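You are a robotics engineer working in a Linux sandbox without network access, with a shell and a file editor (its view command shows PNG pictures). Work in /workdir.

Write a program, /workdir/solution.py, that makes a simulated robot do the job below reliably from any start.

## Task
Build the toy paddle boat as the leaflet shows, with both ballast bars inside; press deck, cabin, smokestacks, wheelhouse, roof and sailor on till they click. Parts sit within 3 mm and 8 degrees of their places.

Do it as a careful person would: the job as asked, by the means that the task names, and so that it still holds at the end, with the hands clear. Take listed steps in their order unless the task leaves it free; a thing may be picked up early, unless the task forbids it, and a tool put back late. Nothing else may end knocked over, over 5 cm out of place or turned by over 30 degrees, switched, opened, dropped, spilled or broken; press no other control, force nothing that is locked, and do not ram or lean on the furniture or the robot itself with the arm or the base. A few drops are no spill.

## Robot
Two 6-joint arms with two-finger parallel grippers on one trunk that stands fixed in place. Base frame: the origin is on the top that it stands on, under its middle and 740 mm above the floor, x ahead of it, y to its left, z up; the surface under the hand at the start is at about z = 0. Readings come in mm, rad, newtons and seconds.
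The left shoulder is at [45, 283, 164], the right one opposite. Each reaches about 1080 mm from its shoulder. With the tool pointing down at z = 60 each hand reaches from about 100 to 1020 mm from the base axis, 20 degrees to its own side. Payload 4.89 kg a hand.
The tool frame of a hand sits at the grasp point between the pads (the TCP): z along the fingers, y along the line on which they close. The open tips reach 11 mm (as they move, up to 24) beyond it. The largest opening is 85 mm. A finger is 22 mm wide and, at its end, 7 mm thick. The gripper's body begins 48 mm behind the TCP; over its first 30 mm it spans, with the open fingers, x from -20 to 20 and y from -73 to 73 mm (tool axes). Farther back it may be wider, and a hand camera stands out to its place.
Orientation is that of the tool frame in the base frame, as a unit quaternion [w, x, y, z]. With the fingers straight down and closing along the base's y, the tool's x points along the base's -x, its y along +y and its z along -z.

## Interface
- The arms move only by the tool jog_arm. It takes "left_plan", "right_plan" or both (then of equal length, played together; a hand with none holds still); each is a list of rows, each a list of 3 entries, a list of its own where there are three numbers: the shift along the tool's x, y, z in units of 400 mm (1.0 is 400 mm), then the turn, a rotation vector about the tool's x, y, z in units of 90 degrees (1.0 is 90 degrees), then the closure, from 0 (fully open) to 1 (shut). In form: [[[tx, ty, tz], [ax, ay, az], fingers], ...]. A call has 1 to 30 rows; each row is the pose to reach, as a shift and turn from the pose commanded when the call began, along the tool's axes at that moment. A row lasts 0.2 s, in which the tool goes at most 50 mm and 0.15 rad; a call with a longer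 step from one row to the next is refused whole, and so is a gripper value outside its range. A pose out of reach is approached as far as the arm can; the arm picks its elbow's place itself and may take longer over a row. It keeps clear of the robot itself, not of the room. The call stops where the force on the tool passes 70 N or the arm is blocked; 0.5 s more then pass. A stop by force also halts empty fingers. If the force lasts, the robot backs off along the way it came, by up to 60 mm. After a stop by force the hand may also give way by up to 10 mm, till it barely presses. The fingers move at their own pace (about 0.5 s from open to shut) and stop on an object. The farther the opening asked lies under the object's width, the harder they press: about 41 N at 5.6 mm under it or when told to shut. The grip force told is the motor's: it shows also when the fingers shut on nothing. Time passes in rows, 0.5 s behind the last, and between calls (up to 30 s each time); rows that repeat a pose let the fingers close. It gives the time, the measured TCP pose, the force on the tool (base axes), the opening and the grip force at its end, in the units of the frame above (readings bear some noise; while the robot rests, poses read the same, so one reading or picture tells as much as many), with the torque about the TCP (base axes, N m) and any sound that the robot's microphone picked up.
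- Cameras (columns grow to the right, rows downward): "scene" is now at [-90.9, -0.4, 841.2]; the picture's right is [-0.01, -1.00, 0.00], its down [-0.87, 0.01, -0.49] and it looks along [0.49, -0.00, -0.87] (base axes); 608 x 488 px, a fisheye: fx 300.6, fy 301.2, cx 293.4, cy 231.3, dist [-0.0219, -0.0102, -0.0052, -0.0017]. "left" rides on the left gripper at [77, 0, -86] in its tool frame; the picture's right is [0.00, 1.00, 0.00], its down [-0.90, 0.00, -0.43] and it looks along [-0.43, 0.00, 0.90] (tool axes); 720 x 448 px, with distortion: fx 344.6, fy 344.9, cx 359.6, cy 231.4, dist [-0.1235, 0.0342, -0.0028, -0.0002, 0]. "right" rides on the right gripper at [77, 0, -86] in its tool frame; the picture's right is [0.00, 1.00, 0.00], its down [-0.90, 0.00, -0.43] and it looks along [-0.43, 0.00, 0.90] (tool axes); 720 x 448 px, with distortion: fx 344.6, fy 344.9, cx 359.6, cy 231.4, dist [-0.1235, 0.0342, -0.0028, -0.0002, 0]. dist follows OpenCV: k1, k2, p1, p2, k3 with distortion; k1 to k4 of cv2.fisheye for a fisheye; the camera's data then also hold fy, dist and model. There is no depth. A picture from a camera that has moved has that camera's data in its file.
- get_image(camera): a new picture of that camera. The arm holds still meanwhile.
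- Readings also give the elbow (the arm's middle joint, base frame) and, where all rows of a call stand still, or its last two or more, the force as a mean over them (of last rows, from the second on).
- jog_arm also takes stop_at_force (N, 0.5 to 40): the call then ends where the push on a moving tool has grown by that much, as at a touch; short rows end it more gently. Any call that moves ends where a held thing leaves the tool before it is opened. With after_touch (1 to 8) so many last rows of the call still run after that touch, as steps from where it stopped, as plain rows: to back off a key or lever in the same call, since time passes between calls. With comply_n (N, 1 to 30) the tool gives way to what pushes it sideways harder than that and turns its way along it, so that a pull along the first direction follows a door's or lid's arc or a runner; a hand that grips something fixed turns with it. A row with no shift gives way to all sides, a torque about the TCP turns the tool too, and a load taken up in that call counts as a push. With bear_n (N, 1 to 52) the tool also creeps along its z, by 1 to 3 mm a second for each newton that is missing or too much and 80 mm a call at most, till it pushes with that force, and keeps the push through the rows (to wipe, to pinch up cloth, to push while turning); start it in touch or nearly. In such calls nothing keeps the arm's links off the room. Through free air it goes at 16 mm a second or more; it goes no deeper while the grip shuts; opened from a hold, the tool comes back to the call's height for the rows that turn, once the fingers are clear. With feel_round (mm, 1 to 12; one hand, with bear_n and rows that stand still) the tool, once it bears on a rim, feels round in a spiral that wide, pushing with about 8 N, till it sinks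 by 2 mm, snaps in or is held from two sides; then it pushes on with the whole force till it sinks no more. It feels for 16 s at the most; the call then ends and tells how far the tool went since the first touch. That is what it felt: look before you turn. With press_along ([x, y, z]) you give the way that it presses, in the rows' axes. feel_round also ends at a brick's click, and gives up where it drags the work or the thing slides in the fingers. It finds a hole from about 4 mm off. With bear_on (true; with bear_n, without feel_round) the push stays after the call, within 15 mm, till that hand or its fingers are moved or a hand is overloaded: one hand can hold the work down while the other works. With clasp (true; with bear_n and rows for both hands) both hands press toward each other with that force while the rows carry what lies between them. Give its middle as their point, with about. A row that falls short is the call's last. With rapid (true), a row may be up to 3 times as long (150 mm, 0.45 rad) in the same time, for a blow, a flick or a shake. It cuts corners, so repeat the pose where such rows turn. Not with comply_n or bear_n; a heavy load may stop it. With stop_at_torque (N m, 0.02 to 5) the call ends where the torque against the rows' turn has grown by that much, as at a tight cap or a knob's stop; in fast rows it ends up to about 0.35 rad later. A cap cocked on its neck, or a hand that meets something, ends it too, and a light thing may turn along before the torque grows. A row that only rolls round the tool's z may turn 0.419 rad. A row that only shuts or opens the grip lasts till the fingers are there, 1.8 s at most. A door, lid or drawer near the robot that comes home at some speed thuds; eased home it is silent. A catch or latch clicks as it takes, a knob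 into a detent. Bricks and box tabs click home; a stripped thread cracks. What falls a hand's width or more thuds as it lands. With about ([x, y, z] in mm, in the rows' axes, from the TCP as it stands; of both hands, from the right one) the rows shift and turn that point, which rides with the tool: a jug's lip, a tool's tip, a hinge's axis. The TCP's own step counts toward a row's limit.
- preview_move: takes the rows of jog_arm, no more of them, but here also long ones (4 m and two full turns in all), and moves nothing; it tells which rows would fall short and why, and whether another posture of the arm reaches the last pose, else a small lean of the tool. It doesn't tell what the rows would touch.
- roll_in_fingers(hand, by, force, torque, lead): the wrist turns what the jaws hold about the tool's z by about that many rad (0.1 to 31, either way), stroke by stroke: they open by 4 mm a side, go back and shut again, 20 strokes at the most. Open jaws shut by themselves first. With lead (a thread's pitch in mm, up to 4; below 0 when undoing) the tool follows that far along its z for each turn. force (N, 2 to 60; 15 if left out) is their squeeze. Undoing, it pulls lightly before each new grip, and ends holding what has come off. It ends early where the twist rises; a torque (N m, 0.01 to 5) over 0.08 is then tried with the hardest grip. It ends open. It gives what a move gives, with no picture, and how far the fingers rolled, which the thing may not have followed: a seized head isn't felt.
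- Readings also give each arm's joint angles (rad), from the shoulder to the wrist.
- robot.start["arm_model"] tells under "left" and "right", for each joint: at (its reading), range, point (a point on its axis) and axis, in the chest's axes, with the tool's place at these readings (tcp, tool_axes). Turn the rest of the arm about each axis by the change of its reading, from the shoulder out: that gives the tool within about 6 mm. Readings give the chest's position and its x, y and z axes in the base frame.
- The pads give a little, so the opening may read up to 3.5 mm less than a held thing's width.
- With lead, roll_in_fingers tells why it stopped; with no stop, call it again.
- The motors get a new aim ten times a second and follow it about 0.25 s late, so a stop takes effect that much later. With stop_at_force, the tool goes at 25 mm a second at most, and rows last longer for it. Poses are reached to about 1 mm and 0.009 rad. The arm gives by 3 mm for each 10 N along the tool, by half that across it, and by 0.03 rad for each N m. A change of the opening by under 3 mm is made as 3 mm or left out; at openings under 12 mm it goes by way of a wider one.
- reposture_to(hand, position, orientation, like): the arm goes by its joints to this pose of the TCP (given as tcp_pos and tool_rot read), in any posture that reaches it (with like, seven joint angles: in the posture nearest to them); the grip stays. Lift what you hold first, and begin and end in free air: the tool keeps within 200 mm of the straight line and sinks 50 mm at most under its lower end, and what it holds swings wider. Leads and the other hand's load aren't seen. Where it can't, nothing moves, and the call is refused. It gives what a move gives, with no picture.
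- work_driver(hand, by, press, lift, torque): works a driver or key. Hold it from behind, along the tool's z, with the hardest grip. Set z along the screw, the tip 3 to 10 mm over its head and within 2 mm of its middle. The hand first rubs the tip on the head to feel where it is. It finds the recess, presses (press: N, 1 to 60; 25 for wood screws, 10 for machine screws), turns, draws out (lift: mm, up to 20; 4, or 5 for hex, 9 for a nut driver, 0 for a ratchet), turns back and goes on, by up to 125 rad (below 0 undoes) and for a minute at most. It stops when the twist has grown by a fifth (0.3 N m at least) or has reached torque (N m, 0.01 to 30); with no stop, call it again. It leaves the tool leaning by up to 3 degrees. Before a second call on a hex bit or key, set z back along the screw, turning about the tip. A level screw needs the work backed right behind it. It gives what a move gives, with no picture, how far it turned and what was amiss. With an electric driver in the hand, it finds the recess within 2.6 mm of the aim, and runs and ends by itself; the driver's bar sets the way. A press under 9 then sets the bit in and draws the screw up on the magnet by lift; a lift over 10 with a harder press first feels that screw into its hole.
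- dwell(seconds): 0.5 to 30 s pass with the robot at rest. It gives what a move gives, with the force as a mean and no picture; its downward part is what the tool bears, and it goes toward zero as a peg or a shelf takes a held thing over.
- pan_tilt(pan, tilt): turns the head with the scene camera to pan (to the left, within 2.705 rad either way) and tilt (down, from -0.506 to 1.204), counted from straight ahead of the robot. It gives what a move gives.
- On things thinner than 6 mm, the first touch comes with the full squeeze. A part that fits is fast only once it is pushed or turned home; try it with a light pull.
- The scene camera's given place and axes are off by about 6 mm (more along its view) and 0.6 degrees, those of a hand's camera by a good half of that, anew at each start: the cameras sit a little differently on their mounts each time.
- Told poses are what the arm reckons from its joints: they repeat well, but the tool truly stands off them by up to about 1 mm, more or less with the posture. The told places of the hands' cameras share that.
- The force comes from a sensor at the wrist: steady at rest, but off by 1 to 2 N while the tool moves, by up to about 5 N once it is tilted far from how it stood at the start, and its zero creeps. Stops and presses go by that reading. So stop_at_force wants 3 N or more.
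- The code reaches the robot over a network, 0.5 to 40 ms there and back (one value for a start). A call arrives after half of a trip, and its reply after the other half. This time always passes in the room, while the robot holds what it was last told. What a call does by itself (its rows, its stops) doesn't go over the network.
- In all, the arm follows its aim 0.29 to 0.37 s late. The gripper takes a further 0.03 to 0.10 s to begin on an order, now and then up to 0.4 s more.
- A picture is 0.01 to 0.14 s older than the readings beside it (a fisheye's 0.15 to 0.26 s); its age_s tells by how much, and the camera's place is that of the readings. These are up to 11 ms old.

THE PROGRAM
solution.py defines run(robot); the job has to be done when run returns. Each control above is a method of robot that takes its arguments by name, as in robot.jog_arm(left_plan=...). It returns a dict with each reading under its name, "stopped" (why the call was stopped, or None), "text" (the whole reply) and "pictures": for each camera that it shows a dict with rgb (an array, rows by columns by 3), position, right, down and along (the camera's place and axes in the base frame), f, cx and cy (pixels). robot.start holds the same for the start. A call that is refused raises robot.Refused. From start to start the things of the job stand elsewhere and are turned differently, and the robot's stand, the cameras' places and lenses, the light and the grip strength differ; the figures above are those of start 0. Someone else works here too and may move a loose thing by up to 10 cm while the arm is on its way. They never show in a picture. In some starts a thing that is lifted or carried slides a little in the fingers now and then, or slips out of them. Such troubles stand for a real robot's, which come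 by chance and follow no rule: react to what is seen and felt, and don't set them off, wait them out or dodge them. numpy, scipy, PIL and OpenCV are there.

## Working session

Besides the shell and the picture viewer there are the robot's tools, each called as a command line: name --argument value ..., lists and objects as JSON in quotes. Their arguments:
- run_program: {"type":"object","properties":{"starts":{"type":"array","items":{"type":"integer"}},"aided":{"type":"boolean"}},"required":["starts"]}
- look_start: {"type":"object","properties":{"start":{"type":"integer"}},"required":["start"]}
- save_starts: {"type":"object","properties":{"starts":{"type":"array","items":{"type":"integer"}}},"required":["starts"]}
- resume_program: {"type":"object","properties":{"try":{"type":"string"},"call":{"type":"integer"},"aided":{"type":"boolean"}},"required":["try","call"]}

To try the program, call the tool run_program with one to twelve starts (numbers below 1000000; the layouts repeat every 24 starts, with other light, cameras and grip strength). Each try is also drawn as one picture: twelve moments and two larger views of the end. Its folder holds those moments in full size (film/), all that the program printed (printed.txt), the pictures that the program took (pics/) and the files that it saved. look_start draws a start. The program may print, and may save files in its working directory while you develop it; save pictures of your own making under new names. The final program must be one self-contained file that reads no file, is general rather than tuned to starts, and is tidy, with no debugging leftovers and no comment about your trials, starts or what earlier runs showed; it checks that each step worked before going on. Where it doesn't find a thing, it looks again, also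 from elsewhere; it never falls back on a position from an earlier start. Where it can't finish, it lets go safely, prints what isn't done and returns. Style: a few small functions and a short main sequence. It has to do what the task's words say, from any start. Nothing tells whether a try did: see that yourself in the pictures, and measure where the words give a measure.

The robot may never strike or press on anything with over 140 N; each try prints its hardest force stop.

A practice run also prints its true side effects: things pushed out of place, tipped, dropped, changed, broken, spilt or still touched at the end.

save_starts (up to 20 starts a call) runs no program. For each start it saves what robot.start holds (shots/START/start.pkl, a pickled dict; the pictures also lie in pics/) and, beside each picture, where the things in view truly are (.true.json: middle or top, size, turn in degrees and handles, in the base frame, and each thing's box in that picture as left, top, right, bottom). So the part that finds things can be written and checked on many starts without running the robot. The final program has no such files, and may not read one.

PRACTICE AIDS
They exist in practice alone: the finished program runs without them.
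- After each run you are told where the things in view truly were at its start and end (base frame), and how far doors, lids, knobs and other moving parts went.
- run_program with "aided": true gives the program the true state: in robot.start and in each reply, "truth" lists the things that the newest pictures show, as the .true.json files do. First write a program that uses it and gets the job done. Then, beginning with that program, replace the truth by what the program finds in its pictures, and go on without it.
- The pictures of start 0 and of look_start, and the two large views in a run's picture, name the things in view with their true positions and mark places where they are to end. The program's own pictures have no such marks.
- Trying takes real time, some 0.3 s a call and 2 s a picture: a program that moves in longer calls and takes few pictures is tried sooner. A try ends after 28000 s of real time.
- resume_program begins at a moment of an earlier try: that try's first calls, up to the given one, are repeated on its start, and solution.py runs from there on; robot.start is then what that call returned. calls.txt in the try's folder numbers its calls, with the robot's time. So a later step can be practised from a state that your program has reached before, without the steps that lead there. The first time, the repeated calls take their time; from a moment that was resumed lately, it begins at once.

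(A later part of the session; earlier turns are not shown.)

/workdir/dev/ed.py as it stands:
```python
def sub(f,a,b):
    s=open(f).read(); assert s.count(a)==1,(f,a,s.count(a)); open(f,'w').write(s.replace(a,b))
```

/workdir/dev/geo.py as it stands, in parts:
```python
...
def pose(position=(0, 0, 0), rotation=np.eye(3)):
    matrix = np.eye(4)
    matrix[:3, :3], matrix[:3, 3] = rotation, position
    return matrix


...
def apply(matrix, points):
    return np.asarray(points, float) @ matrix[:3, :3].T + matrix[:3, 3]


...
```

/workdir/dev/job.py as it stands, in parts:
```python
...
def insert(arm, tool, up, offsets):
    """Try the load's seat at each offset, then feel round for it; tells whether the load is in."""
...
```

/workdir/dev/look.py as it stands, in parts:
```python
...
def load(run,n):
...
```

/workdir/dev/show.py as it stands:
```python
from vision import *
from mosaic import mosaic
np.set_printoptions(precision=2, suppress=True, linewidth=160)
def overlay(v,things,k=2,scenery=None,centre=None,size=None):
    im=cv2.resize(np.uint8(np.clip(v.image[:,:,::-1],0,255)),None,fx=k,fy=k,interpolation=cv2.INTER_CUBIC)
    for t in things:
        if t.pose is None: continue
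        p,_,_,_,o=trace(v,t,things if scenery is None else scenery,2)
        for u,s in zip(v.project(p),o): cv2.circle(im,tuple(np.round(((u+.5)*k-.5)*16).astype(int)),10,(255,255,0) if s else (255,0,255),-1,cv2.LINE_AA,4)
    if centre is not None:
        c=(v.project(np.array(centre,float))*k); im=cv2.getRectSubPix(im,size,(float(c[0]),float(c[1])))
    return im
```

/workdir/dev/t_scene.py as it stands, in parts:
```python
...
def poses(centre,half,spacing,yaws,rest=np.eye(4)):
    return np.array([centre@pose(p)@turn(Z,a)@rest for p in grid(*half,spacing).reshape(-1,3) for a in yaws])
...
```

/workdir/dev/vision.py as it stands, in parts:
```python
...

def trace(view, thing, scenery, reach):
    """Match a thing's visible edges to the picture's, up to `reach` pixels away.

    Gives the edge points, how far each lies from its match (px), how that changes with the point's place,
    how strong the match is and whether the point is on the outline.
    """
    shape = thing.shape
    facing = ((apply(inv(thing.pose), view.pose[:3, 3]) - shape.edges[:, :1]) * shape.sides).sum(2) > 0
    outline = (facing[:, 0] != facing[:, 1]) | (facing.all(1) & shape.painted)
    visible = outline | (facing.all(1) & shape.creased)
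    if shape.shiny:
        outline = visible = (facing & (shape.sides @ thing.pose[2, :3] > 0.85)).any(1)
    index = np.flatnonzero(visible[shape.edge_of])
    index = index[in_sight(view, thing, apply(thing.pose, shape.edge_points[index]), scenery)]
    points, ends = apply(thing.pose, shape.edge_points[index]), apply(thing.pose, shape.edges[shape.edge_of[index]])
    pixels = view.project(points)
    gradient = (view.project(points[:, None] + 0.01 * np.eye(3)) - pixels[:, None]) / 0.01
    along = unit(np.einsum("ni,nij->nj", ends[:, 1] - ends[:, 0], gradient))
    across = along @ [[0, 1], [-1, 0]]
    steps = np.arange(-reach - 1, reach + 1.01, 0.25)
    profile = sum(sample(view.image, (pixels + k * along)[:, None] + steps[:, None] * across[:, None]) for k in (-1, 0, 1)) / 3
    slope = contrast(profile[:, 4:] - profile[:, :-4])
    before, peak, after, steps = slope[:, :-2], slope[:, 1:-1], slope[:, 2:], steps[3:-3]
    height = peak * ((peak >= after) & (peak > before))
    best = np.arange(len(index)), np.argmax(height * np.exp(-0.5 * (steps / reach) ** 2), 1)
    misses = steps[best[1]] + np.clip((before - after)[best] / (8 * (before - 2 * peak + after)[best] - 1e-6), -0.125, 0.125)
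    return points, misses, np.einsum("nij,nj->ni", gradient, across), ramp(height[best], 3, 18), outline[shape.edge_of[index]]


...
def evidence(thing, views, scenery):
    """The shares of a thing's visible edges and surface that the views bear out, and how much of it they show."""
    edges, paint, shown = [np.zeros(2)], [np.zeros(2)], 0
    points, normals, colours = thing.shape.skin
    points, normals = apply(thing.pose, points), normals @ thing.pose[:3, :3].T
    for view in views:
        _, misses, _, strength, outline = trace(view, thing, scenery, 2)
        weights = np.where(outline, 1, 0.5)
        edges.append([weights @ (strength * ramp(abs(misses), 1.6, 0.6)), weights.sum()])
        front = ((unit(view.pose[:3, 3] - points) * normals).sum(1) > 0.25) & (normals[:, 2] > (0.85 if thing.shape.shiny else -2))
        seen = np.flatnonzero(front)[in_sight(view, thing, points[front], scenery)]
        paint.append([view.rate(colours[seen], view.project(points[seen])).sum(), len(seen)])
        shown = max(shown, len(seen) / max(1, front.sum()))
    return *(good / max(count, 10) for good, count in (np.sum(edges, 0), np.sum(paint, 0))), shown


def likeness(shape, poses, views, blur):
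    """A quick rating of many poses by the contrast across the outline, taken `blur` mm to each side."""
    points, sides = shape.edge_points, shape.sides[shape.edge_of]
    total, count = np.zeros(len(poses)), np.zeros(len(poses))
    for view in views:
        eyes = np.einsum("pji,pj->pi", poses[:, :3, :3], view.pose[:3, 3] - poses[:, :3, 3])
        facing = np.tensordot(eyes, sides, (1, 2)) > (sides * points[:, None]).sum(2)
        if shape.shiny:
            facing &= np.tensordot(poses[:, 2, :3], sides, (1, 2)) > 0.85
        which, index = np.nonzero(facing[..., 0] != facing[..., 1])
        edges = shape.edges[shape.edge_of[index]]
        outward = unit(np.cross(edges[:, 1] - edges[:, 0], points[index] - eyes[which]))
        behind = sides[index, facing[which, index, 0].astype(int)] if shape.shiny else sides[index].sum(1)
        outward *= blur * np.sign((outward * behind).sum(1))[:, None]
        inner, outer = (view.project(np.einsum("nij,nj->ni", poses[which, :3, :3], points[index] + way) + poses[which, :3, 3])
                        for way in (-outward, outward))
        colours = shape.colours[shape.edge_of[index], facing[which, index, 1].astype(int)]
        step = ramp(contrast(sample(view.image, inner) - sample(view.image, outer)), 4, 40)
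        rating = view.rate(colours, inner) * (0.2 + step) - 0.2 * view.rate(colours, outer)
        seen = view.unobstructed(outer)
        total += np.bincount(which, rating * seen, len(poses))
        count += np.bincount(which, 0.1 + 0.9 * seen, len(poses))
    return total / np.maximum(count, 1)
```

run_program --starts '[27,24,25,31,36,38]' --aided true

```text
start 27: the program ran to its end; ended at 1210 s after 555 calls; force stops 0; side effects: none; picture: runs/022_start27/film.png
truly, at the start (base frame, mm): steel ballast bar middle [640.0, -262.0, 16.0], turned 168.0 degrees; steel ballast bar middle [627.0, -297.0, 16.0], turned 7.0 degrees; paddle wheel middle [660.0, -380.0, 28.0], turned 90.0 degrees; toy life ring middle [646.0, -149.0, 14.0], turned 36.0 degrees; boat mast middle [685.0, -65.0, 42.0], turned 90.0 degrees; boat deck middle [515.0, -329.0, 22.0], turned 90.0 degrees; boat cabin middle [575.0, 214.0, 27.0], turned -177.0 degrees; boat smokestack middle [709.0, -119.0, 17.0], turned 164.0 degrees; boat smokestack middle [688.0, 180.0, 17.0], turned -78.0 degrees; boat wheelhouse middle [664.0, 51.0, 25.0], turned -84.0 degrees; wheelhouse roof middle [747.0, 208.0, 12.0], turned 162.0 degrees; toy sailor middle [757.0, -51.0, 12.0], turned -61.0 degrees; paddle boat leaflet middle [325.0, -112.0, 133.0], turned 87.0 degrees; paddle boat hull middle [560.0, -89.0, 25.0], turned 90.0 degrees; paddle boat work board middle [600.0, -110.0, 13.0], turned 90.0 degrees
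truly, at the end (base frame, mm): paddle wheel middle [560.0, -189.0, 33.0], turned 90.0 degrees; toy life ring middle [561.0, -37.0, 50.0], turned 60.0 degrees; boat mast middle [561.0, -7.0, 78.0], turned 75.0 degrees; boat deck middle [561.0, -66.0, 49.0], turned 90.0 degrees; boat cabin middle [561.0, -93.0, 63.0], turned 90.0 degrees; boat smokestack middle [549.0, -115.0, 93.0], turned 109.0 degrees; boat smokestack middle [572.0, -115.0, 93.0], turned -55.0 degrees; boat wheelhouse middle [561.0, -74.0, 89.0], turned -90.0 degrees; wheelhouse roof middle [561.0, -74.0, 103.0], turned 89.0 degrees; toy sailor middle [561.0, -144.0, 64.0], turned -72.0 degrees
Setback: the fingers did not get the ballast bar.

start 24: the program ran to its end; ended at 1099 s after 507 calls; force stops 0; side effects: none; picture: runs/022_start24/film.png
truly, at the start (base frame, mm): steel ballast bar middle [642.0, -125.0, 16.0], turned -140.0 degrees; steel ballast bar middle [648.0, -190.0, 16.0], turned 100.0 degrees; paddle wheel middle [660.0, -380.0, 28.0], turned 90.0 degrees; toy life ring middle [584.0, -280.0, 14.0], turned -169.0 degrees; boat mast middle [685.0, -65.0, 42.0], turned 90.0 degrees; boat deck middle [515.0, -329.0, 22.0], turned 90.0 degrees; boat cabin middle [753.0, 166.0, 25.0], turned -147.0 degrees; boat smokestack middle [732.0, -139.0, 17.0], turned 54.0 degrees; boat smokestack middle [493.0, 179.0, 17.0], turned 46.0 degrees; boat wheelhouse middle [569.0, 69.0, 25.0], turned -178.0 degrees; wheelhouse roof middle [642.0, 189.0, 14.0], turned -168.0 degrees; toy sailor middle [640.0, -56.0, 17.0], turned -103.0 degrees; paddle boat work board middle [600.0, -110.0, 13.0], turned 90.0 degrees; paddle boat hull middle [560.0, -89.0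, 25.0], turned 90.0 degrees; paddle boat leaflet middle [297.0, -71.0, 133.0], turned 82.0 degrees
truly, at the end (base frame, mm): paddle wheel middle [560.0, -190.0, 33.0], turned 90.0 degrees; toy life ring middle [561.0, -38.0, 50.0], turned 176.0 degrees; boat deck middle [561.0, -67.0, 49.0], turned 90.0 degrees; boat cabin middle [561.0, -94.0, 63.0], turned 90.0 degrees; boat smokestack middle [549.0, -116.0, 93.0], turned 56.0 degrees; boat smokestack middle [572.0, -116.0, 93.0], turned 19.0 degrees; boat wheelhouse middle [561.0, -75.0, 89.0], turned -90.0 degrees; wheelhouse roof middle [561.0, -75.0, 103.0], turned 180.0 degrees; toy sailor middle [561.0, -145.0, 64.0], turned -79.0 degrees

start 25: the program ran to its end; ended at 1069 s after 494 calls; force stops 0; side effects: none; picture: runs/022_start25/film.png
truly, at the start (base frame, mm): steel ballast bar middle [657.0, -278.0, 16.0], turned 17.0 degrees; steel ballast bar middle [644.0, -234.0, 16.0], turned 26.0 degrees; paddle wheel middle [660.0, -380.0, 28.0], turned 90.0 degrees; toy life ring middle [657.0, -151.0, 14.0], turned 104.0 degrees; boat mast middle [685.0, -65.0, 42.0], turned 90.0 degrees; boat deck middle [564.0, -411.0, 22.0], turned -91.0 degrees; boat cabin middle [514.0, 216.0, 27.0], turned -12.0 degrees; boat smokestack middle [745.0, 54.0, 15.0], turned 5.0 degrees; boat smokestack middle [579.0, 192.0, 17.0], turned -123.0 degrees; boat wheelhouse middle [643.0, 93.0, 25.0], turned 69.0 degrees; wheelhouse roof middle [724.0, 203.0, 14.0], turned -7.0 degrees; toy sailor middle [729.0, 90.0, 18.0], turned -163.0 degrees; paddle boat hull middle [560.0, -89.0, 25.0], turned 90.0 degrees; paddle boat work board middle [600.0, -110.0, 13.0], turned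 90.0 degrees; paddle boat leaflet middle [293.0, -22.0, 133.0], turned 81.0 degrees
truly, at the end (base frame, mm): paddle wheel middle [561.0, -188.0, 33.0], turned -90.0 degrees; toy life ring middle [561.0, -36.0, 50.0], turned 89.0 degrees; boat mast middle [561.0, -6.0, 78.0], turned 107.0 degrees; boat deck middle [561.0, -65.0, 49.0], turned 90.0 degrees; boat cabin middle [561.0, -92.0, 63.0], turned 90.0 degrees; boat smokestack middle [572.0, -114.0, 93.0], turned -51.0 degrees; boat smokestack middle [549.0, -114.0, 93.0], turned -108.0 degrees; boat wheelhouse middle [561.0, -73.0, 89.0], turned 0.0 degrees; wheelhouse roof middle [561.0, -73.0, 103.0], turned 0.0 degrees; toy sailor middle [561.0, -143.0, 64.0], turned -87.0 degrees

start 31: the program ran to its end; ended at 1116 s after 504 calls; force stops 0; side effects: none; picture: runs/022_start31/film.png
truly, at the start (base frame, mm): steel ballast bar middle [339.0, -63.0, 16.0], turned 61.0 degrees; steel ballast bar middle [406.0, -64.0, 16.0], turned -38.0 degrees; paddle wheel middle [198.0, -241.0, 28.0], turned 45.0 degrees; toy life ring middle [283.0, -132.0, 14.0], turned 178.0 degrees; boat mast middle [438.0, -35.0, 42.0], turned 45.0 degrees; boat deck middle [132.0, -102.0, 22.0], turned 45.0 degrees; boat cabin middle [607.0, 80.0, 27.0], turned -21.0 degrees; boat smokestack middle [521.0, 40.0, 17.0], turned 37.0 degrees; boat smokestack middle [577.0, 158.0, 17.0], turned 120.0 degrees; boat wheelhouse middle [564.0, -1.0, 22.0], turned -74.0 degrees; wheelhouse roof middle [643.0, 277.0, 5.0], turned 58.0 degrees; toy sailor middle [480.0, -52.0, 18.0], turned 91.0 degrees; paddle boat hull middle [333.0, 36.0, 25.0], turned 45.0 degrees; paddle boat work board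 middle [346.0, -7.0, 13.0], turned 45.0 degrees; paddle boat leaflet middle [213.0, 253.0, 133.0], turned 50.0 degrees
truly, at the end (base frame, mm): steel ballast bar middle [315.0, 17.0, 20.0], turned 45.0 degrees; paddle wheel middle [264.0, -34.0, 33.0], turned 45.0 degrees; boat mast middle [392.0, 95.0, 78.0], turned 59.0 degrees; boat deck middle [351.0, 53.0, 49.0], turned 45.0 degrees; boat cabin middle [332.0, 34.0, 63.0], turned 45.0 degrees; boat smokestack middle [308.0, 27.0, 93.0], turned 101.0 degrees; boat smokestack middle [324.0, 10.0, 93.0], turned -42.0 degrees; boat wheelhouse middle [345.0, 48.0, 89.0], turned -135.0 degrees; wheelhouse roof middle [345.0, 48.0, 103.0], turned 45.0 degrees; toy sailor middle [296.0, -2.0, 64.0], turned -162.0 degrees

start 36: the program ran to its end; ended at 1211 s after 542 calls; force stops 0; side effects: none; picture: runs/022_start36/film.png
truly, at the start (base frame, mm): steel ballast bar middle [223.0, -175.0, 16.0], turned -173.0 degrees; steel ballast bar middle [163.0, -120.0, 16.0], turned 93.0 degrees; paddle wheel middle [127.0, -241.0, 28.0], turned 45.0 degrees; toy life ring middle [324.0, -61.0, 14.0], turned 63.0 degrees; boat mast middle [368.0, -35.0, 42.0], turned 45.0 degrees; boat deck middle [61.0, -102.0, 22.0], turned 45.0 degrees; boat cabin middle [500.0, 161.0, 27.0], turned -90.0 degrees; boat smokestack middle [337.0, 24.0, 17.0], turned 129.0 degrees; boat smokestack middle [333.0, 288.0, 8.0], turned 11.0 degrees; boat wheelhouse middle [444.0, 113.0, 25.0], turned 138.0 degrees; wheelhouse roof middle [584.0, 234.0, 5.0], turned 118.0 degrees; toy sailor middle [462.0, -41.0, 8.0], turned -61.0 degrees; paddle boat leaflet middle [151.0, 244.0, 133.0], turned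 52.0 degrees; paddle boat hull middle [263.0, 36.0, 25.0], turned 45.0 degrees; paddle boat work board middle [276.0, -7.0, 13.0], turned 45.0 degrees
truly, at the end (base frame, mm): steel ballast bar middle [287.0, 61.0, 20.0], turned -135.0 degrees; paddle wheel middle [192.0, -33.0, 33.0], turned 45.0 degrees; boat mast middle [321.0, 96.0, 78.0], turned 45.0 degrees; boat deck middle [280.0, 54.0, 49.0], turned 45.0 degrees; boat cabin middle [260.0, 35.0, 63.0], turned 45.0 degrees; boat smokestack middle [237.0, 28.0, 93.0], turned -142.0 degrees; boat smokestack middle [253.0, 11.0, 93.0], turned -59.0 degrees; boat wheelhouse middle [274.0, 49.0, 89.0], turned -135.0 degrees; wheelhouse roof middle [274.0, 49.0, 103.0], turned 45.0 degrees; toy sailor middle [224.0, -1.0, 64.0], turned 180.0 degrees
Setback: the ballast bar has been moved.

start 38: the program ran to its end; ended at 1551 s after 594 calls; force stops 0; side effects: none; picture: runs/022_start38/film.png
truly, at the start (base frame, mm): steel ballast bar middle [683.0, -269.0, 16.0], turned -17.0 degrees; steel ballast bar middle [591.0, -245.0, 16.0], turned -148.0 degrees; paddle wheel middle [660.0, -380.0, 28.0], turned 90.0 degrees; toy life ring middle [658.0, -155.0, 14.0], turned 137.0 degrees; boat mast middle [685.0, -65.0, 42.0], turned 90.0 degrees; boat deck middle [515.0, -329.0, 22.0], turned 90.0 degrees; boat cabin middle [550.0, 258.0, 23.0], turned -48.0 degrees; boat smokestack middle [748.0, -104.0, 15.0], turned 59.0 degrees; boat smokestack middle [725.0, 104.0, 17.0], turned 120.0 degrees; boat wheelhouse middle [710.0, -208.0, 25.0], turned -77.0 degrees; wheelhouse roof middle [696.0, 278.0, 5.0], turned -76.0 degrees; toy sailor middle [629.0, 18.0, 18.0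], turned 123.0 degrees; paddle boat work board middle [600.0, -110.0, 13.0], turned 90.0 degrees; paddle boat hull middle [560.0, -89.0, 25.0], turned 90.0 degrees; paddle boat leaflet middle [286.0, -118.0, 133.0], turned 84.0 degrees
truly, at the end (base frame, mm): steel ballast bar middle [560.0, -116.0, 20.0], turned 88.0 degrees; steel ballast bar middle [576.0, -142.0, 26.0], turned -171.0 degrees; paddle wheel middle [660.0, -380.0, 28.0], turned 90.0 degrees; toy life ring middle [658.0, -155.0, 14.0], turned 137.0 degrees; boat mast middle [685.0, -65.0, 42.0], turned 90.0 degrees; boat deck middle [515.0, -329.0, 22.0], turned 90.0 degrees; boat cabin middle [550.0, 258.0, 23.0], turned -48.0 degrees; boat smokestack middle [748.0, -102.0, 14.0], turned 66.0 degrees; boat smokestack middle [725.0, 104.0, 17.0], turned 120.0 degrees; boat wheelhouse middle [667.0, -194.0, 25.0], turned -77.0 degrees; wheelhouse roof middle [696.0, 278.0, 5.0], turned -76.0 degrees
Setback: the ballast bar slipped out of the fingers.
Setback: the ballast bar slipped out of the fingers.
Setback: no hand can take the ballast bar.
Setback: no hand can take the ballast bar.
Setback: no hand can take the ballast bar.
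Setback: no hand can take the ballast bar.
Setback: no hand can take the ballast bar.
Setback: no hand can take the ballast bar.
Setback: no hand can take the ballast bar.
Setback: the ballast bar is not to be found.
Setback: no hand can take the ballast bar.
Setback: the ballast bar is not to be found.
Setback: the ballast bar is not to be found.
Setback: no hand can take the ballast bar.
Setback: no hand can take the ballast bar.
Setback: no hand can take the ballast bar.
Setback: no hand can take the ballast bar.
Setback: no hand can take the ballast bar.
Setback: the ballast bar is not to be found.
Setback: the ballast bar is not to be found.
Setback: the ballast bar is not to be found.
Not done: the ballast bar is not in its place.
Not done: the paddle wheel is not in its place.
Not done: the deck is not in its place.
Not done: the cabin is not in its place.
Not done: the smokestack is not in its place.
Not done: the smokestack is not in its place.
Not done: the wheelhouse is not in its place.
Not done: the roof is not in its place.
Not done: the life ring is not in its place.
Not done: the sailor is not in its place.
Not done: the mast is not in its place.
```

```bash
cd /workdir; dev/sum 22
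```

```text
24: -0.2 0.0 -0.0 1.5 1.9 2.0 1.0 1.2 1.7 -0.0 0.1 0.3 0.9 

25: -0.1 0.3 findboat51 0.1 1.0 1.5 1.8 1.4 1.4 1.3 0.1 -0.1 -0.1 

27: <fingers did not get the ballast bar> 0.2 0.3 -0.0 1.2 1.4 -0.0 1.2 1.3 1.2 1.6 -0.2 0.1 -0.2 -0.3 

31: -0.0 2.7 FELT:True 0.4 1.3 1.6 1.6 0.7 0.9 1.6 -0.0 -0.1 0.1 -0.0 

36: 0.2 <ballast bar has been moved> -0.2 -0.1 1.2 1.6 0.4 0.8 0.9 1.4 1.4 0.1 -0.0 0.3 -0.1 

38: <ballast bar slipped out of the fingers> -0.0 <ballast bar slipped out of the fingers> <no hand can take the ballast bar> <no hand can take the ballast bar> <no hand can take the ballast bar> <no hand can take the ballast bar> <no hand can take the ballast bar> <no hand can take the ballast bar> <no hand can take the ballast bar> <ballast bar is not to be found> <no hand can take the ballast bar> <ballast bar is not to be found> <ballast bar is not to be found> <no hand can take the ballast bar> <no hand can take the ballast bar> <no hand can take the ballast bar> <no hand can take the ballast bar> <no hand can take the ballast bar> <ballast bar is not to be found> <ballast bar is not to be 
```

```bash
cd /workdir; dev/lg 22:38 | sed -n '/survey mast/,$p' | grep -v "seated\|survey" | cut -c1-165 | head -42; cat dev/t_plan3.py; sed -n '/^def tip_depth/,/^class/p' dev/arm.py
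```

```text
#60 examine ballast bar 0.75 ERR [-0.5 -1. 0. ] seat None
#60 plan ballast bar 28.0 28.0
#67 P17 hover ballast bar [1. 1. 1.] [0.21 0.74 0. ] ERR [-0.3 -0.3 0. ]
#70 closed [0.18 0.48 0.43] 14.0
 #73 [186s] jog_arm r19 t=191 [ 657.2 -226.4 91.3] F=[-0.3 -0.5 -0.1] w=5.2 g=0.0 stopped in row 5 (right hand): the held thing left the tool
#73 SETBACK the ballast bar slipped out of the fingers
#80 P18 P19 search ballast bar 0.97 ERR [ 0.9 -0.7 -1.6]
#86 examine ballast bar 0.88 ERR [ 0.1 -0.9 -0. ] seat None
#86 plan ballast bar 18.7 18.7
#89 P22 hover ballast bar [0.98 0.99 1. ] [-0.14 0.58 -0.03] ERR [-0.1 -0.3 -0. ]
#92 closed [-0.31 0.2 0.54] 14.0
#96 P23 grip ballast bar [0.8 0.44 0.35 0.29 0.22] [0.12 0.27 0.08] ERR [ 0.1 -0.4 -0.1]
#96  boat [ 0.14 -0.74 0.06 -0.01 0. -0.11] [0.69 0.99 0.38] ERR [ 0.4 0.2 -0.1] yaw 0.0
#100 P24 grip ballast bar [0.91 0.53 0.39 0.32 0.2 ] [ 0.02 -0. 0. ] ERR [ 0. -1.2 0.2]
#100  boat [-0.06 -0.16 -0.15 -0.02 -0.01 0.02] [0.65 0.99 0.32] ERR [ 0.6 0.2 -0.2] yaw 0.0
#103 down [ 0.11 0.06 -0.04]
#111 P25 P26  boat [ 0.09 0.12 0.12 0.03 -0.01 0.02] [0.67 0.98 0.87] ERR [ 0.6 -0.7 -0.1] yaw 0.1
#111 examine ballast bar 0.98 ERR [-0. -0.9 -0.5] seat 0
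#117 examine ballast bar 0.8 ERR [ 0.4 -0.1 -0. ] seat None
#117 plan ballast bar 10.6 10.6
#120 P29 hover ballast bar [0.84 0.97 1. ] [-0.28 -0.24 -0.1 ] ERR [ 0.1 -0.4 -0.1]
#123 closed [-0.3 0.26 -0.16] 14.0
 #126 [294s] jog_arm r9 t=296 [ 570.3 -111.2 106. ] F=[ 0. -0.1 0.4] w=4.4 g=0.1 stopped in row 7 (right hand): the held thing left the tool
#126 SETBACK the ballast bar slipped out of the fingers
#133 P30 P31 search ballast bar 0.72 ERR [1. 1.1 0.5]
#139 P32 P33  boat [ 0.05 0.19 0.01 -0.05 0.04 0.01] [0.65 0.99 0.79] ERR [ 0.4 -0.6 -0.1] yaw 0.1
#139 examine ballast bar 0.47 ERR [ 1.5 -1.5 -9.5] seat None
#139 plan ballast bar inf inf
#139 SETBACK no hand can take the ballast bar
#147 P34 P35 search ballast bar 0.44 ERR [ 1.7 -3.4 -11.9]
#153 P36 P37  boat [-0.01 -0.22 -0.01 0.01 0. -0.01] [0.65 0.99 0.83] ERR [ 0.6 -0.6 -0.1] yaw 0.1
#153 examine ballast bar 0.36 ERR [-14.8 -25.8 -5.7] seat None
#160 P38 P39  boat [ 0.03 0.08 -0.18 -0. 0. -0.07] [0.65 0.97 0.81] ERR [ 0.5 -0.6 -0.3] yaw -0.0
#160 examine ballast bar 0.52 ERR [ 1.1 -0.1 -7.6] seat None
#166 P40 P41  boat [-0.04 0.28 0.22 0.04 0.02 0.13] [0.66 0.98 0.81] ERR [ 0.3 -0.6 -0.1] yaw 0.1
#166 examine ballast bar 0.44 ERR [-15.1 -23.5 -5.7] seat None
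#166 plan ballast bar inf inf
#166 SETBACK no hand can take the ballast bar
#173 P42 P43 search ballast bar 0.54 ERR [ -0. -0.7 -15.6]
#179 P44 P45  boat [ 0.08 -0.1 -0. -0.07 -0.04 0.01] [0.66 0.97 0.79] ERR [ 0.4 -0.6 -0.1] yaw 0.1
#179 examine ballast bar 0.31 ERR [-10.7 -20.4 2.7] seat None
#195 P49 P50  boat [-0.25 -0.21 -0.31 0.07 0.01 -0.06] [0.67 0.97 0.81] ERR [ 0.6 -0.8 -0.4] yaw 0.1
"""t_plan3.py RUN:START picture partindex: plan from a believed world"""
from t_plan import *
from look import load,rundir
import job,plan
plan.log=lambda *a:print(*a)
def believed(r,n):
    cell=world(int(r.split(':')[1])%24); v,things=load(rundir(r),n)
    for t,s in zip((cell.board,cell.leaflet,cell.hull,*cell.parts),things):
        t.pose=s.pose
        if isinstance(s,Part): t.seat=s.seat
    return cell
if __name__=='__main__':
    cell=believed(sys.argv[1],int(sys.argv[2])); p=cell.parts[int(sys.argv[3])]
    print([(q.name,q.seat) for q in cell.parts]); print(inv(cell.hull.pose)@p.pose)
    for hop in range(3):
        t0=time.time(); (arm,w,tool),base,targets=plan_transfer(cell,p); print(arm.name,w,base.name,angle(tool[:3,2],-Z),time.time()-t0)
        c2,t2=Stances(Space(cell,arm,[p]),[Grasp(inv(p.pose)@tool,w)],targets,RELEASE_SPREAD).best(0)
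        p.pose=t2@inv(tool)@p.pose; print(inv(cell.hull.pose)@p.pose)
        if base is cell.hull: break
def tip_depth(opening):
    """How far the finger tips reach beyond the TCP."""
    return np.sqrt(57.0 ** 2 - (opening / 2 - 5) ** 2) - 32.4


def gripper_boxes(opening, closed_to=None):
    """Boxes (low corner, high corner) round the hand, swept between two openings."""
    inner = opening if closed_to is None else closed_to
    near, far, tip, back = inner / 2, opening / 2, tip_depth(inner), tip_depth(opening)
    finger = np.array([[(-11, near, back - 38), (11, far + 7, tip)],
                       [(-8, near, back - 42), (8, far + 13, tip - 6)],
                       [(-15, near, back - 62), (15, far + 34, tip - 41)],
                       [(-20, near / 2 + 6, -70), (20, far + 14, tip - 56)],
                       [(-15, 40, -98), (15, 66 + opening / 9, tip - 58 - (85 - opening) / 4)]])
    mirrored = finger.copy()
    mirrored[:, :, 1] = -finger[:, ::-1, 1]
    body = [[(-20, -42, -100), (20, 42, -47)], [(-39, -39, -200), (39, 39, -97)],
            [(-57, -23, -124), (-29, 23, -79)], [(38, -23, -128), (103, 23, -79)]]
    return np.concatenate([finger, mirrored, body])


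def box_distance(points, boxes):
    points = np.ascontiguousarray(points.T[:, None], np.float32)
    low, high = np.float32(boxes.transpose(1, 2, 0)[..., None])
    return np.sqrt((np.maximum(np.maximum(low - points, points - high), 0) ** 2).sum(0).min(0))


def beads(start, end, count):
    return [start + (end - start) * f for f in np.linspace(0, 1, count)]


def sphere_gap(centres, radii, others, other_radii):
    a, b = np.float32(centres), np.float32(others).swapaxes(-1, -2)
    apart = np.sqrt(abs((a * a).sum(-1, keepdims=True) - 2 * a @ b + (b * b).sum(-2, keepdims=True)))
    return ((apart - np.float32(other_radii)).min(-1) - radii).min(-1)


class Kinematics:
```

```bash
cd /workdir; python dev/look.py 22:38 30:0 31:0 32:0 33:0 34:0 36:0 37:0 38:0; cp v/a.png v/b.png; python dev/look.py 22:38 30:1 31:1 32:1 33:1 34:1 36:1 37:1 38:1;  python - <<'E'
import pickle,numpy as np
for n in (30,32):
    p=pickle.load(open(f'/workdir/runs/022_start38/v_{n:03d}.pkl','rb'))
    print(n,[{k:v for k,v in t.items() if k not in('box','name','handles')} for t in p['truth'] if 'bar' in t['name']], p['world']['seats'])
E
sed -n '/^class Shape/,$p' dev/geo.py
```

```text
30 [{'centre': [560.0, -116.0, 20.0], 'size': [40.0, 14.0, 14.0], 'yaw': 88.0, 'tilt': 0, 'foot_top_z': [13.0, 27.0]}, {'centre': [576.0, -142.0, 26.0], 'size': [40.0, 14.0, 14.0], 'yaw': -171.0, 'tilt': 44, 'foot_top_z': [12.0, 41.0]}] [0, None, None, None, None, None, None, None, None, None, None, None]
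32 [{'centre': [560.0, -116.0, 20.0], 'size': [40.0, 14.0, 14.0], 'yaw': 88.0, 'tilt': 0, 'foot_top_z': [13.0, 27.0]}, {'centre': [576.0, -142.0, 26.0], 'size': [40.0, 14.0, 14.0], 'yaw': -171.0, 'tilt': 44, 'foot_top_z': [12.0, 41.0]}] [0, None, None, None, None, None, None, None, None, None, None, None]
class Shape:
    """Triangles, edges and surface points of a set of lofts. Of a `shiny` one, pictures only show the top reliably."""

    def __init__(self, *lofts, shiny=False):
        self.shiny = shiny
        triangles, paints, edges, sides, colours = [], [], [], [], []
        for rings, paint in lofts:
            ahead = np.roll(rings, -1, 1)
            up = unit(np.cross(rings[0], ahead[0]).sum(0))
            walls = unit(np.cross(ahead[1:] - rings[:-1], rings[1:] - ahead[:-1]))
            faces = np.concatenate([walls[:1] * 0 - up, walls, walls[:1] * 0 + up])
            tint = [COLOURS.index(c) for c in paint[:1] + paint]
            count = rings.shape[1]
            for k in range(len(rings)):
                edges.append(np.stack([rings[k], ahead[k]], 1))
                sides.append(np.stack([faces[k], faces[k + 1]], 1))
                colours += [tint[k:k + 2]] * count
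            for k in range(len(walls)):
                edges.append(np.stack([rings[k], rings[k + 1]], 1))
                sides.append(np.stack([walls[k], np.roll(walls[k], 1, 0)], 1))
                colours += [[tint[k + 1]] * 2] * count
                triangles += [np.stack([rings[k], ahead[k], ahead[k + 1]], 1),
                              np.stack([rings[k], ahead[k + 1], rings[k + 1]], 1)]
                paints += [tint[k + 1]] * 2 * count
            for cap, colour in ((rings[0][::-1], tint[0]), (rings[-1], tint[-1])):
                triangles.append(np.stack([cap[2:] * 0 + cap[0], cap[1:-1], cap[2:]], 1))
                paints += [colour] * (count - 2)
        self.triangles, self.paints = np.vstack(triangles), np.array(paints)
        self.edges, self.sides, self.colours = np.vstack(edges), np.vstack(sides), np.array(colours)
        self.corners = np.vstack([rings.reshape(-1, 3) for rings, _ in lofts])
        self.centre = (self.corners.min(0) + self.corners.max(0)) / 2
        self.radius = norm(self.corners - self.centre).max()
        self.painted = self.colours[:, 0] != self.colours[:, 1]
        self.creased = (self.sides[:, 0] * self.sides[:, 1]).sum(1) < 0.8
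        self.edge_of, self.edge_points = self.sample_edges(spacing=1.2 + self.radius / 40)

    @cached_property
    def skin(self):
        return self.surface(spacing=1 + self.radius / 20)

    @cached_property
    def beacon(self):
        """The most telling colour and the middle of where it is."""
        points, _, colours = self.skin
        colour = (np.bincount(colours, minlength=len(COLOURS)) * np.where(np.arange(len(COLOURS)) < 5, 10, 1)).argmax()
        return colour, points[colours == colour].mean(0)

    @cached_property
    def cloud(self):
        """Points that stand for the shape as an obstacle, without the plate of the board."""
        points, _, colours = self.surface(spacing=3.5)
        rims = self.edge_points[(self.creased & (self.colours[:, 0] != COLOURS.index("board")))[self.edge_of]]
        return np.vstack([points[colours != COLOURS.index("board")], rims])

    def sample_edges(self, spacing):
        lengths = norm(self.edges[:, 1] - self.edges[:, 0])
        counts = np.maximum(1, np.round(lengths / spacing)).astype(int)
        along = np.concatenate([(np.arange(n) + 0.5) / n for n in counts])[:, None]
        edge_of = np.repeat(np.arange(len(counts)), counts)
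        return edge_of, self.edges[edge_of, 0] * (1 - along) + self.edges[edge_of, 1] * along

    def surface(self, spacing):
        """Points about `spacing` apart on the surface, with their normals and colours."""
        a, b, c = self.triangles.transpose(1, 0, 2)
        normals = np.cross(b - a, c - a)
        share = np.cumsum(norm(normals)) / 2 / spacing ** 2
        steps = np.arange(int(share[-1])) + 0.5
        which = np.searchsorted(share, steps)
        u, v = np.sqrt(steps * 0.7548777 % 1)[:, None], (steps * 0.5698403 % 1)[:, None]
        points = a[which] * (1 - u) + b[which] * u * (1 - v) + c[which] * u * v
        return points, unit(normals[which]), self.paints[which]


COLOURS = ["red", "yellow", "orange", "green", "blue", "white", "black", "steel", "wood", "board"]Traceback (most recent call last):
  File "/workdir/dev/look.py", line 31, in <module>
    im=overlay(v,[t],k,known,t.centre(),(450,400))
                             ~~~~~~~~^^
  File "/workdir/dev/parts.py", line 77, in centre
    return apply(self.pose, self.shape.centre)
  File "/workdir/dev/geo.py", line 42, in apply
    return np.asarray(points, float) @ matrix[:3, :3].T + matrix[:3, 3]
                                       ~~~~~~^^^^^^^^
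TypeError: 'NoneType' object is not subscriptable
```

View /workdir/v/a.png

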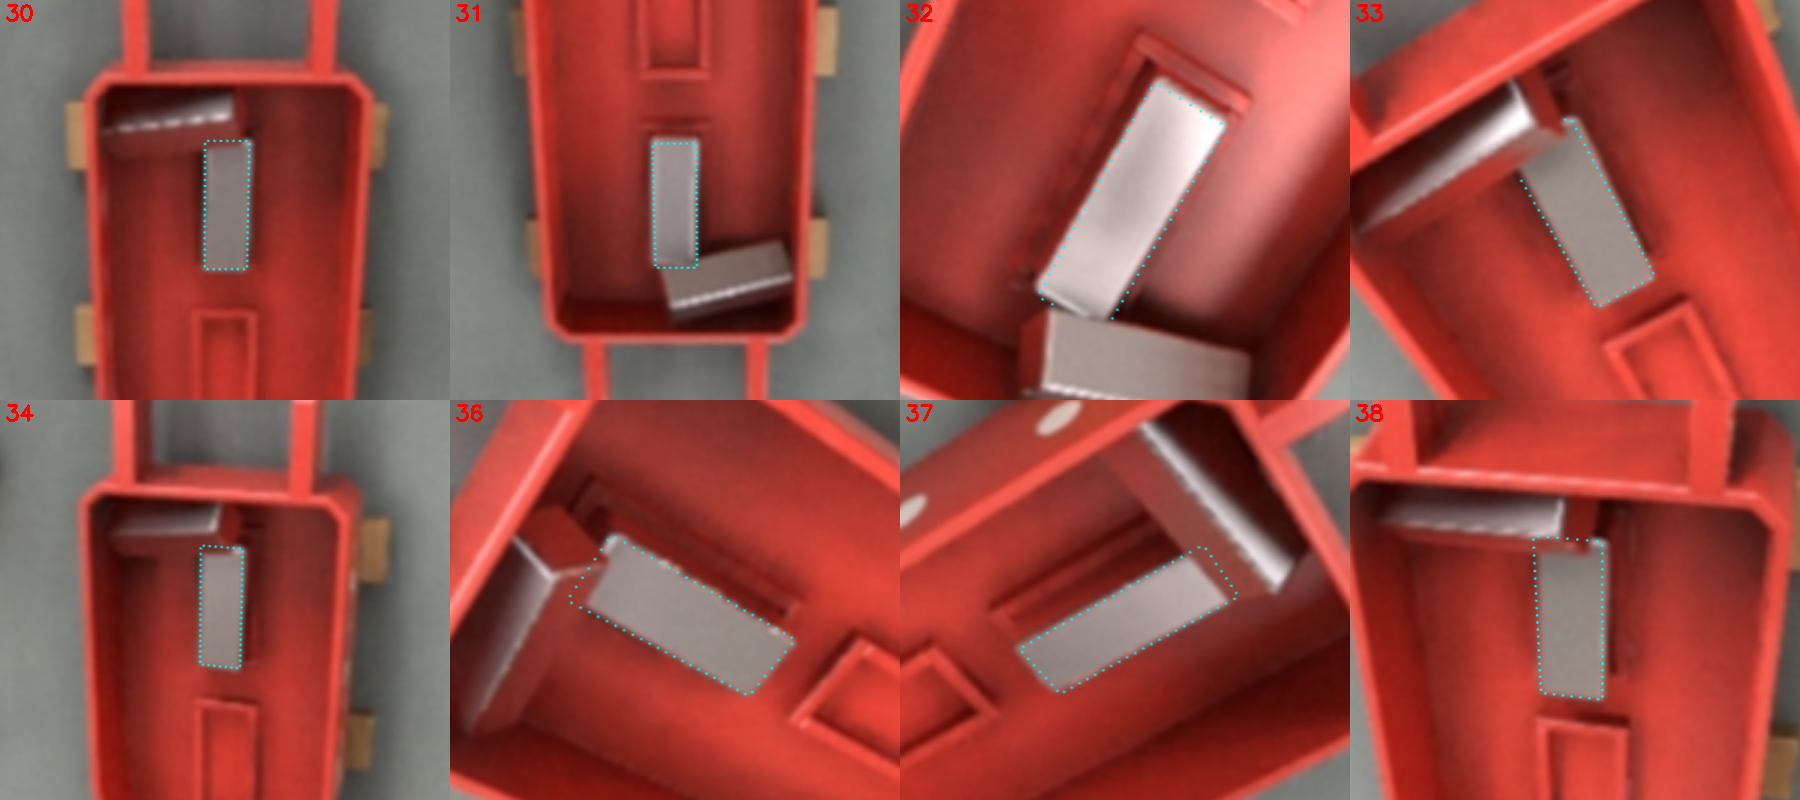

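```bash
cd /workdir; sed -n '1,/^def loft/p' dev/geo.py | head -80; python - <<'E'
import sys; sys.path.insert(0,'dev')
from ed import sub
# shiny faces: the uppermost ones, whatever the tilt
sub('dev/vision.py','''outline = visible = (facing & (shape.sides @ thing.pose[2, :3] > 0.85)).any(1)''','''outline = visible = (facing & (shape.sides @ skyward(thing.pose) > 1)).any(1)''')
sub('dev/vision.py','''(normals[:, 2] > (0.85 if thing.shape.shiny else -2))''','''(upper | (not thing.shape.shiny))''')
sub('dev/vision.py','''    points, normals = apply(thing.pose, points), normals @ thing.pose[:3, :3].T
''','''    points, normals, upper = apply(thing.pose, points), normals @ thing.pose[:3, :3].T, normals @ skyward(thing.pose) > 1
''')
sub('dev/vision.py','''np.tensordot(poses[:, 2, :3], sides, (1, 2)) > 0.85''','''np.tensordot(skyward(poses), sides, (1, 2)) > 1''')
sub('dev/vision.py','''def trace(view''','''def skyward(poses):
    """Upward in the frames of the poses, scaled so that its product with the normal of a box's upper faces is over 1."""
    return poses[..., 2, :3] / (0.85 * abs(poses[..., 2, :3]).max(-1, keepdims=True))


def trace(view''')
E
```

```text
import copy
import itertools
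from functools import cache, cached_property

import cv2
import numpy as np
from numpy.linalg import inv
from scipy.optimize import least_squares
from scipy.spatial import cKDTree
from scipy.spatial.transform import Rotation

# ---------------------------------------------------------------- geometry
# Lengths are in mm; poses are 4 x 4 matrices.

X, Y, Z = np.eye(3)


def pose(position=(0, 0, 0), rotation=np.eye(3)):
    matrix = np.eye(4)
    matrix[:3, :3], matrix[:3, 3] = rotation, position
    return matrix


def shift(x=0.0, y=0.0, z=0.0):
    return pose((x, y, z))


def turn(axis, degrees):
    return pose(rotation=cv2.Rodrigues(np.radians(degrees) * np.asarray(axis, float))[0])


def twist(step):
    """The pose for a shift (mm) and a rotation vector (rad)."""
    return pose(step[:3], cv2.Rodrigues(np.array(step[3:], float))[0])


def untwist(matrix):
    return np.r_[matrix[:3, 3], Rotation.from_matrix(matrix[:3, :3]).as_rotvec()]


def apply(matrix, points):
    return np.asarray(points, float) @ matrix[:3, :3].T + matrix[:3, 3]


def norm(vectors):
    return np.linalg.norm(vectors, axis=-1)


def unit(vectors):
    return vectors / (norm(vectors)[..., None] + 1e-12)


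def angle(a, b):
    return np.degrees(np.arccos(np.clip(unit(a) @ unit(b), -1, 1)))


def heading(matrix):
    return np.degrees(np.arctan2(matrix[1, 0], matrix[0, 0]))


def first(option):
    return option[0]


def cheapest(bounds, rate):
    """The least of the (cost, option) pairs rate(k), whose costs are at least bounds[k]."""
    best = np.inf, None
    for k in np.argsort(bounds):
        if bounds[k] >= best[0]:
            break
        best = min(best, rate(k), key=first)
    return best


def circle(radius, x=0.0, y=0.0, corners=24):
    a = np.arange(corners) * 2 * np.pi / corners
    return np.c_[x + radius * np.cos(a), y + radius * np.sin(a)]


def rectangle(half_x, half_y, x=0.0, y=0.0, radius=0.0):
```

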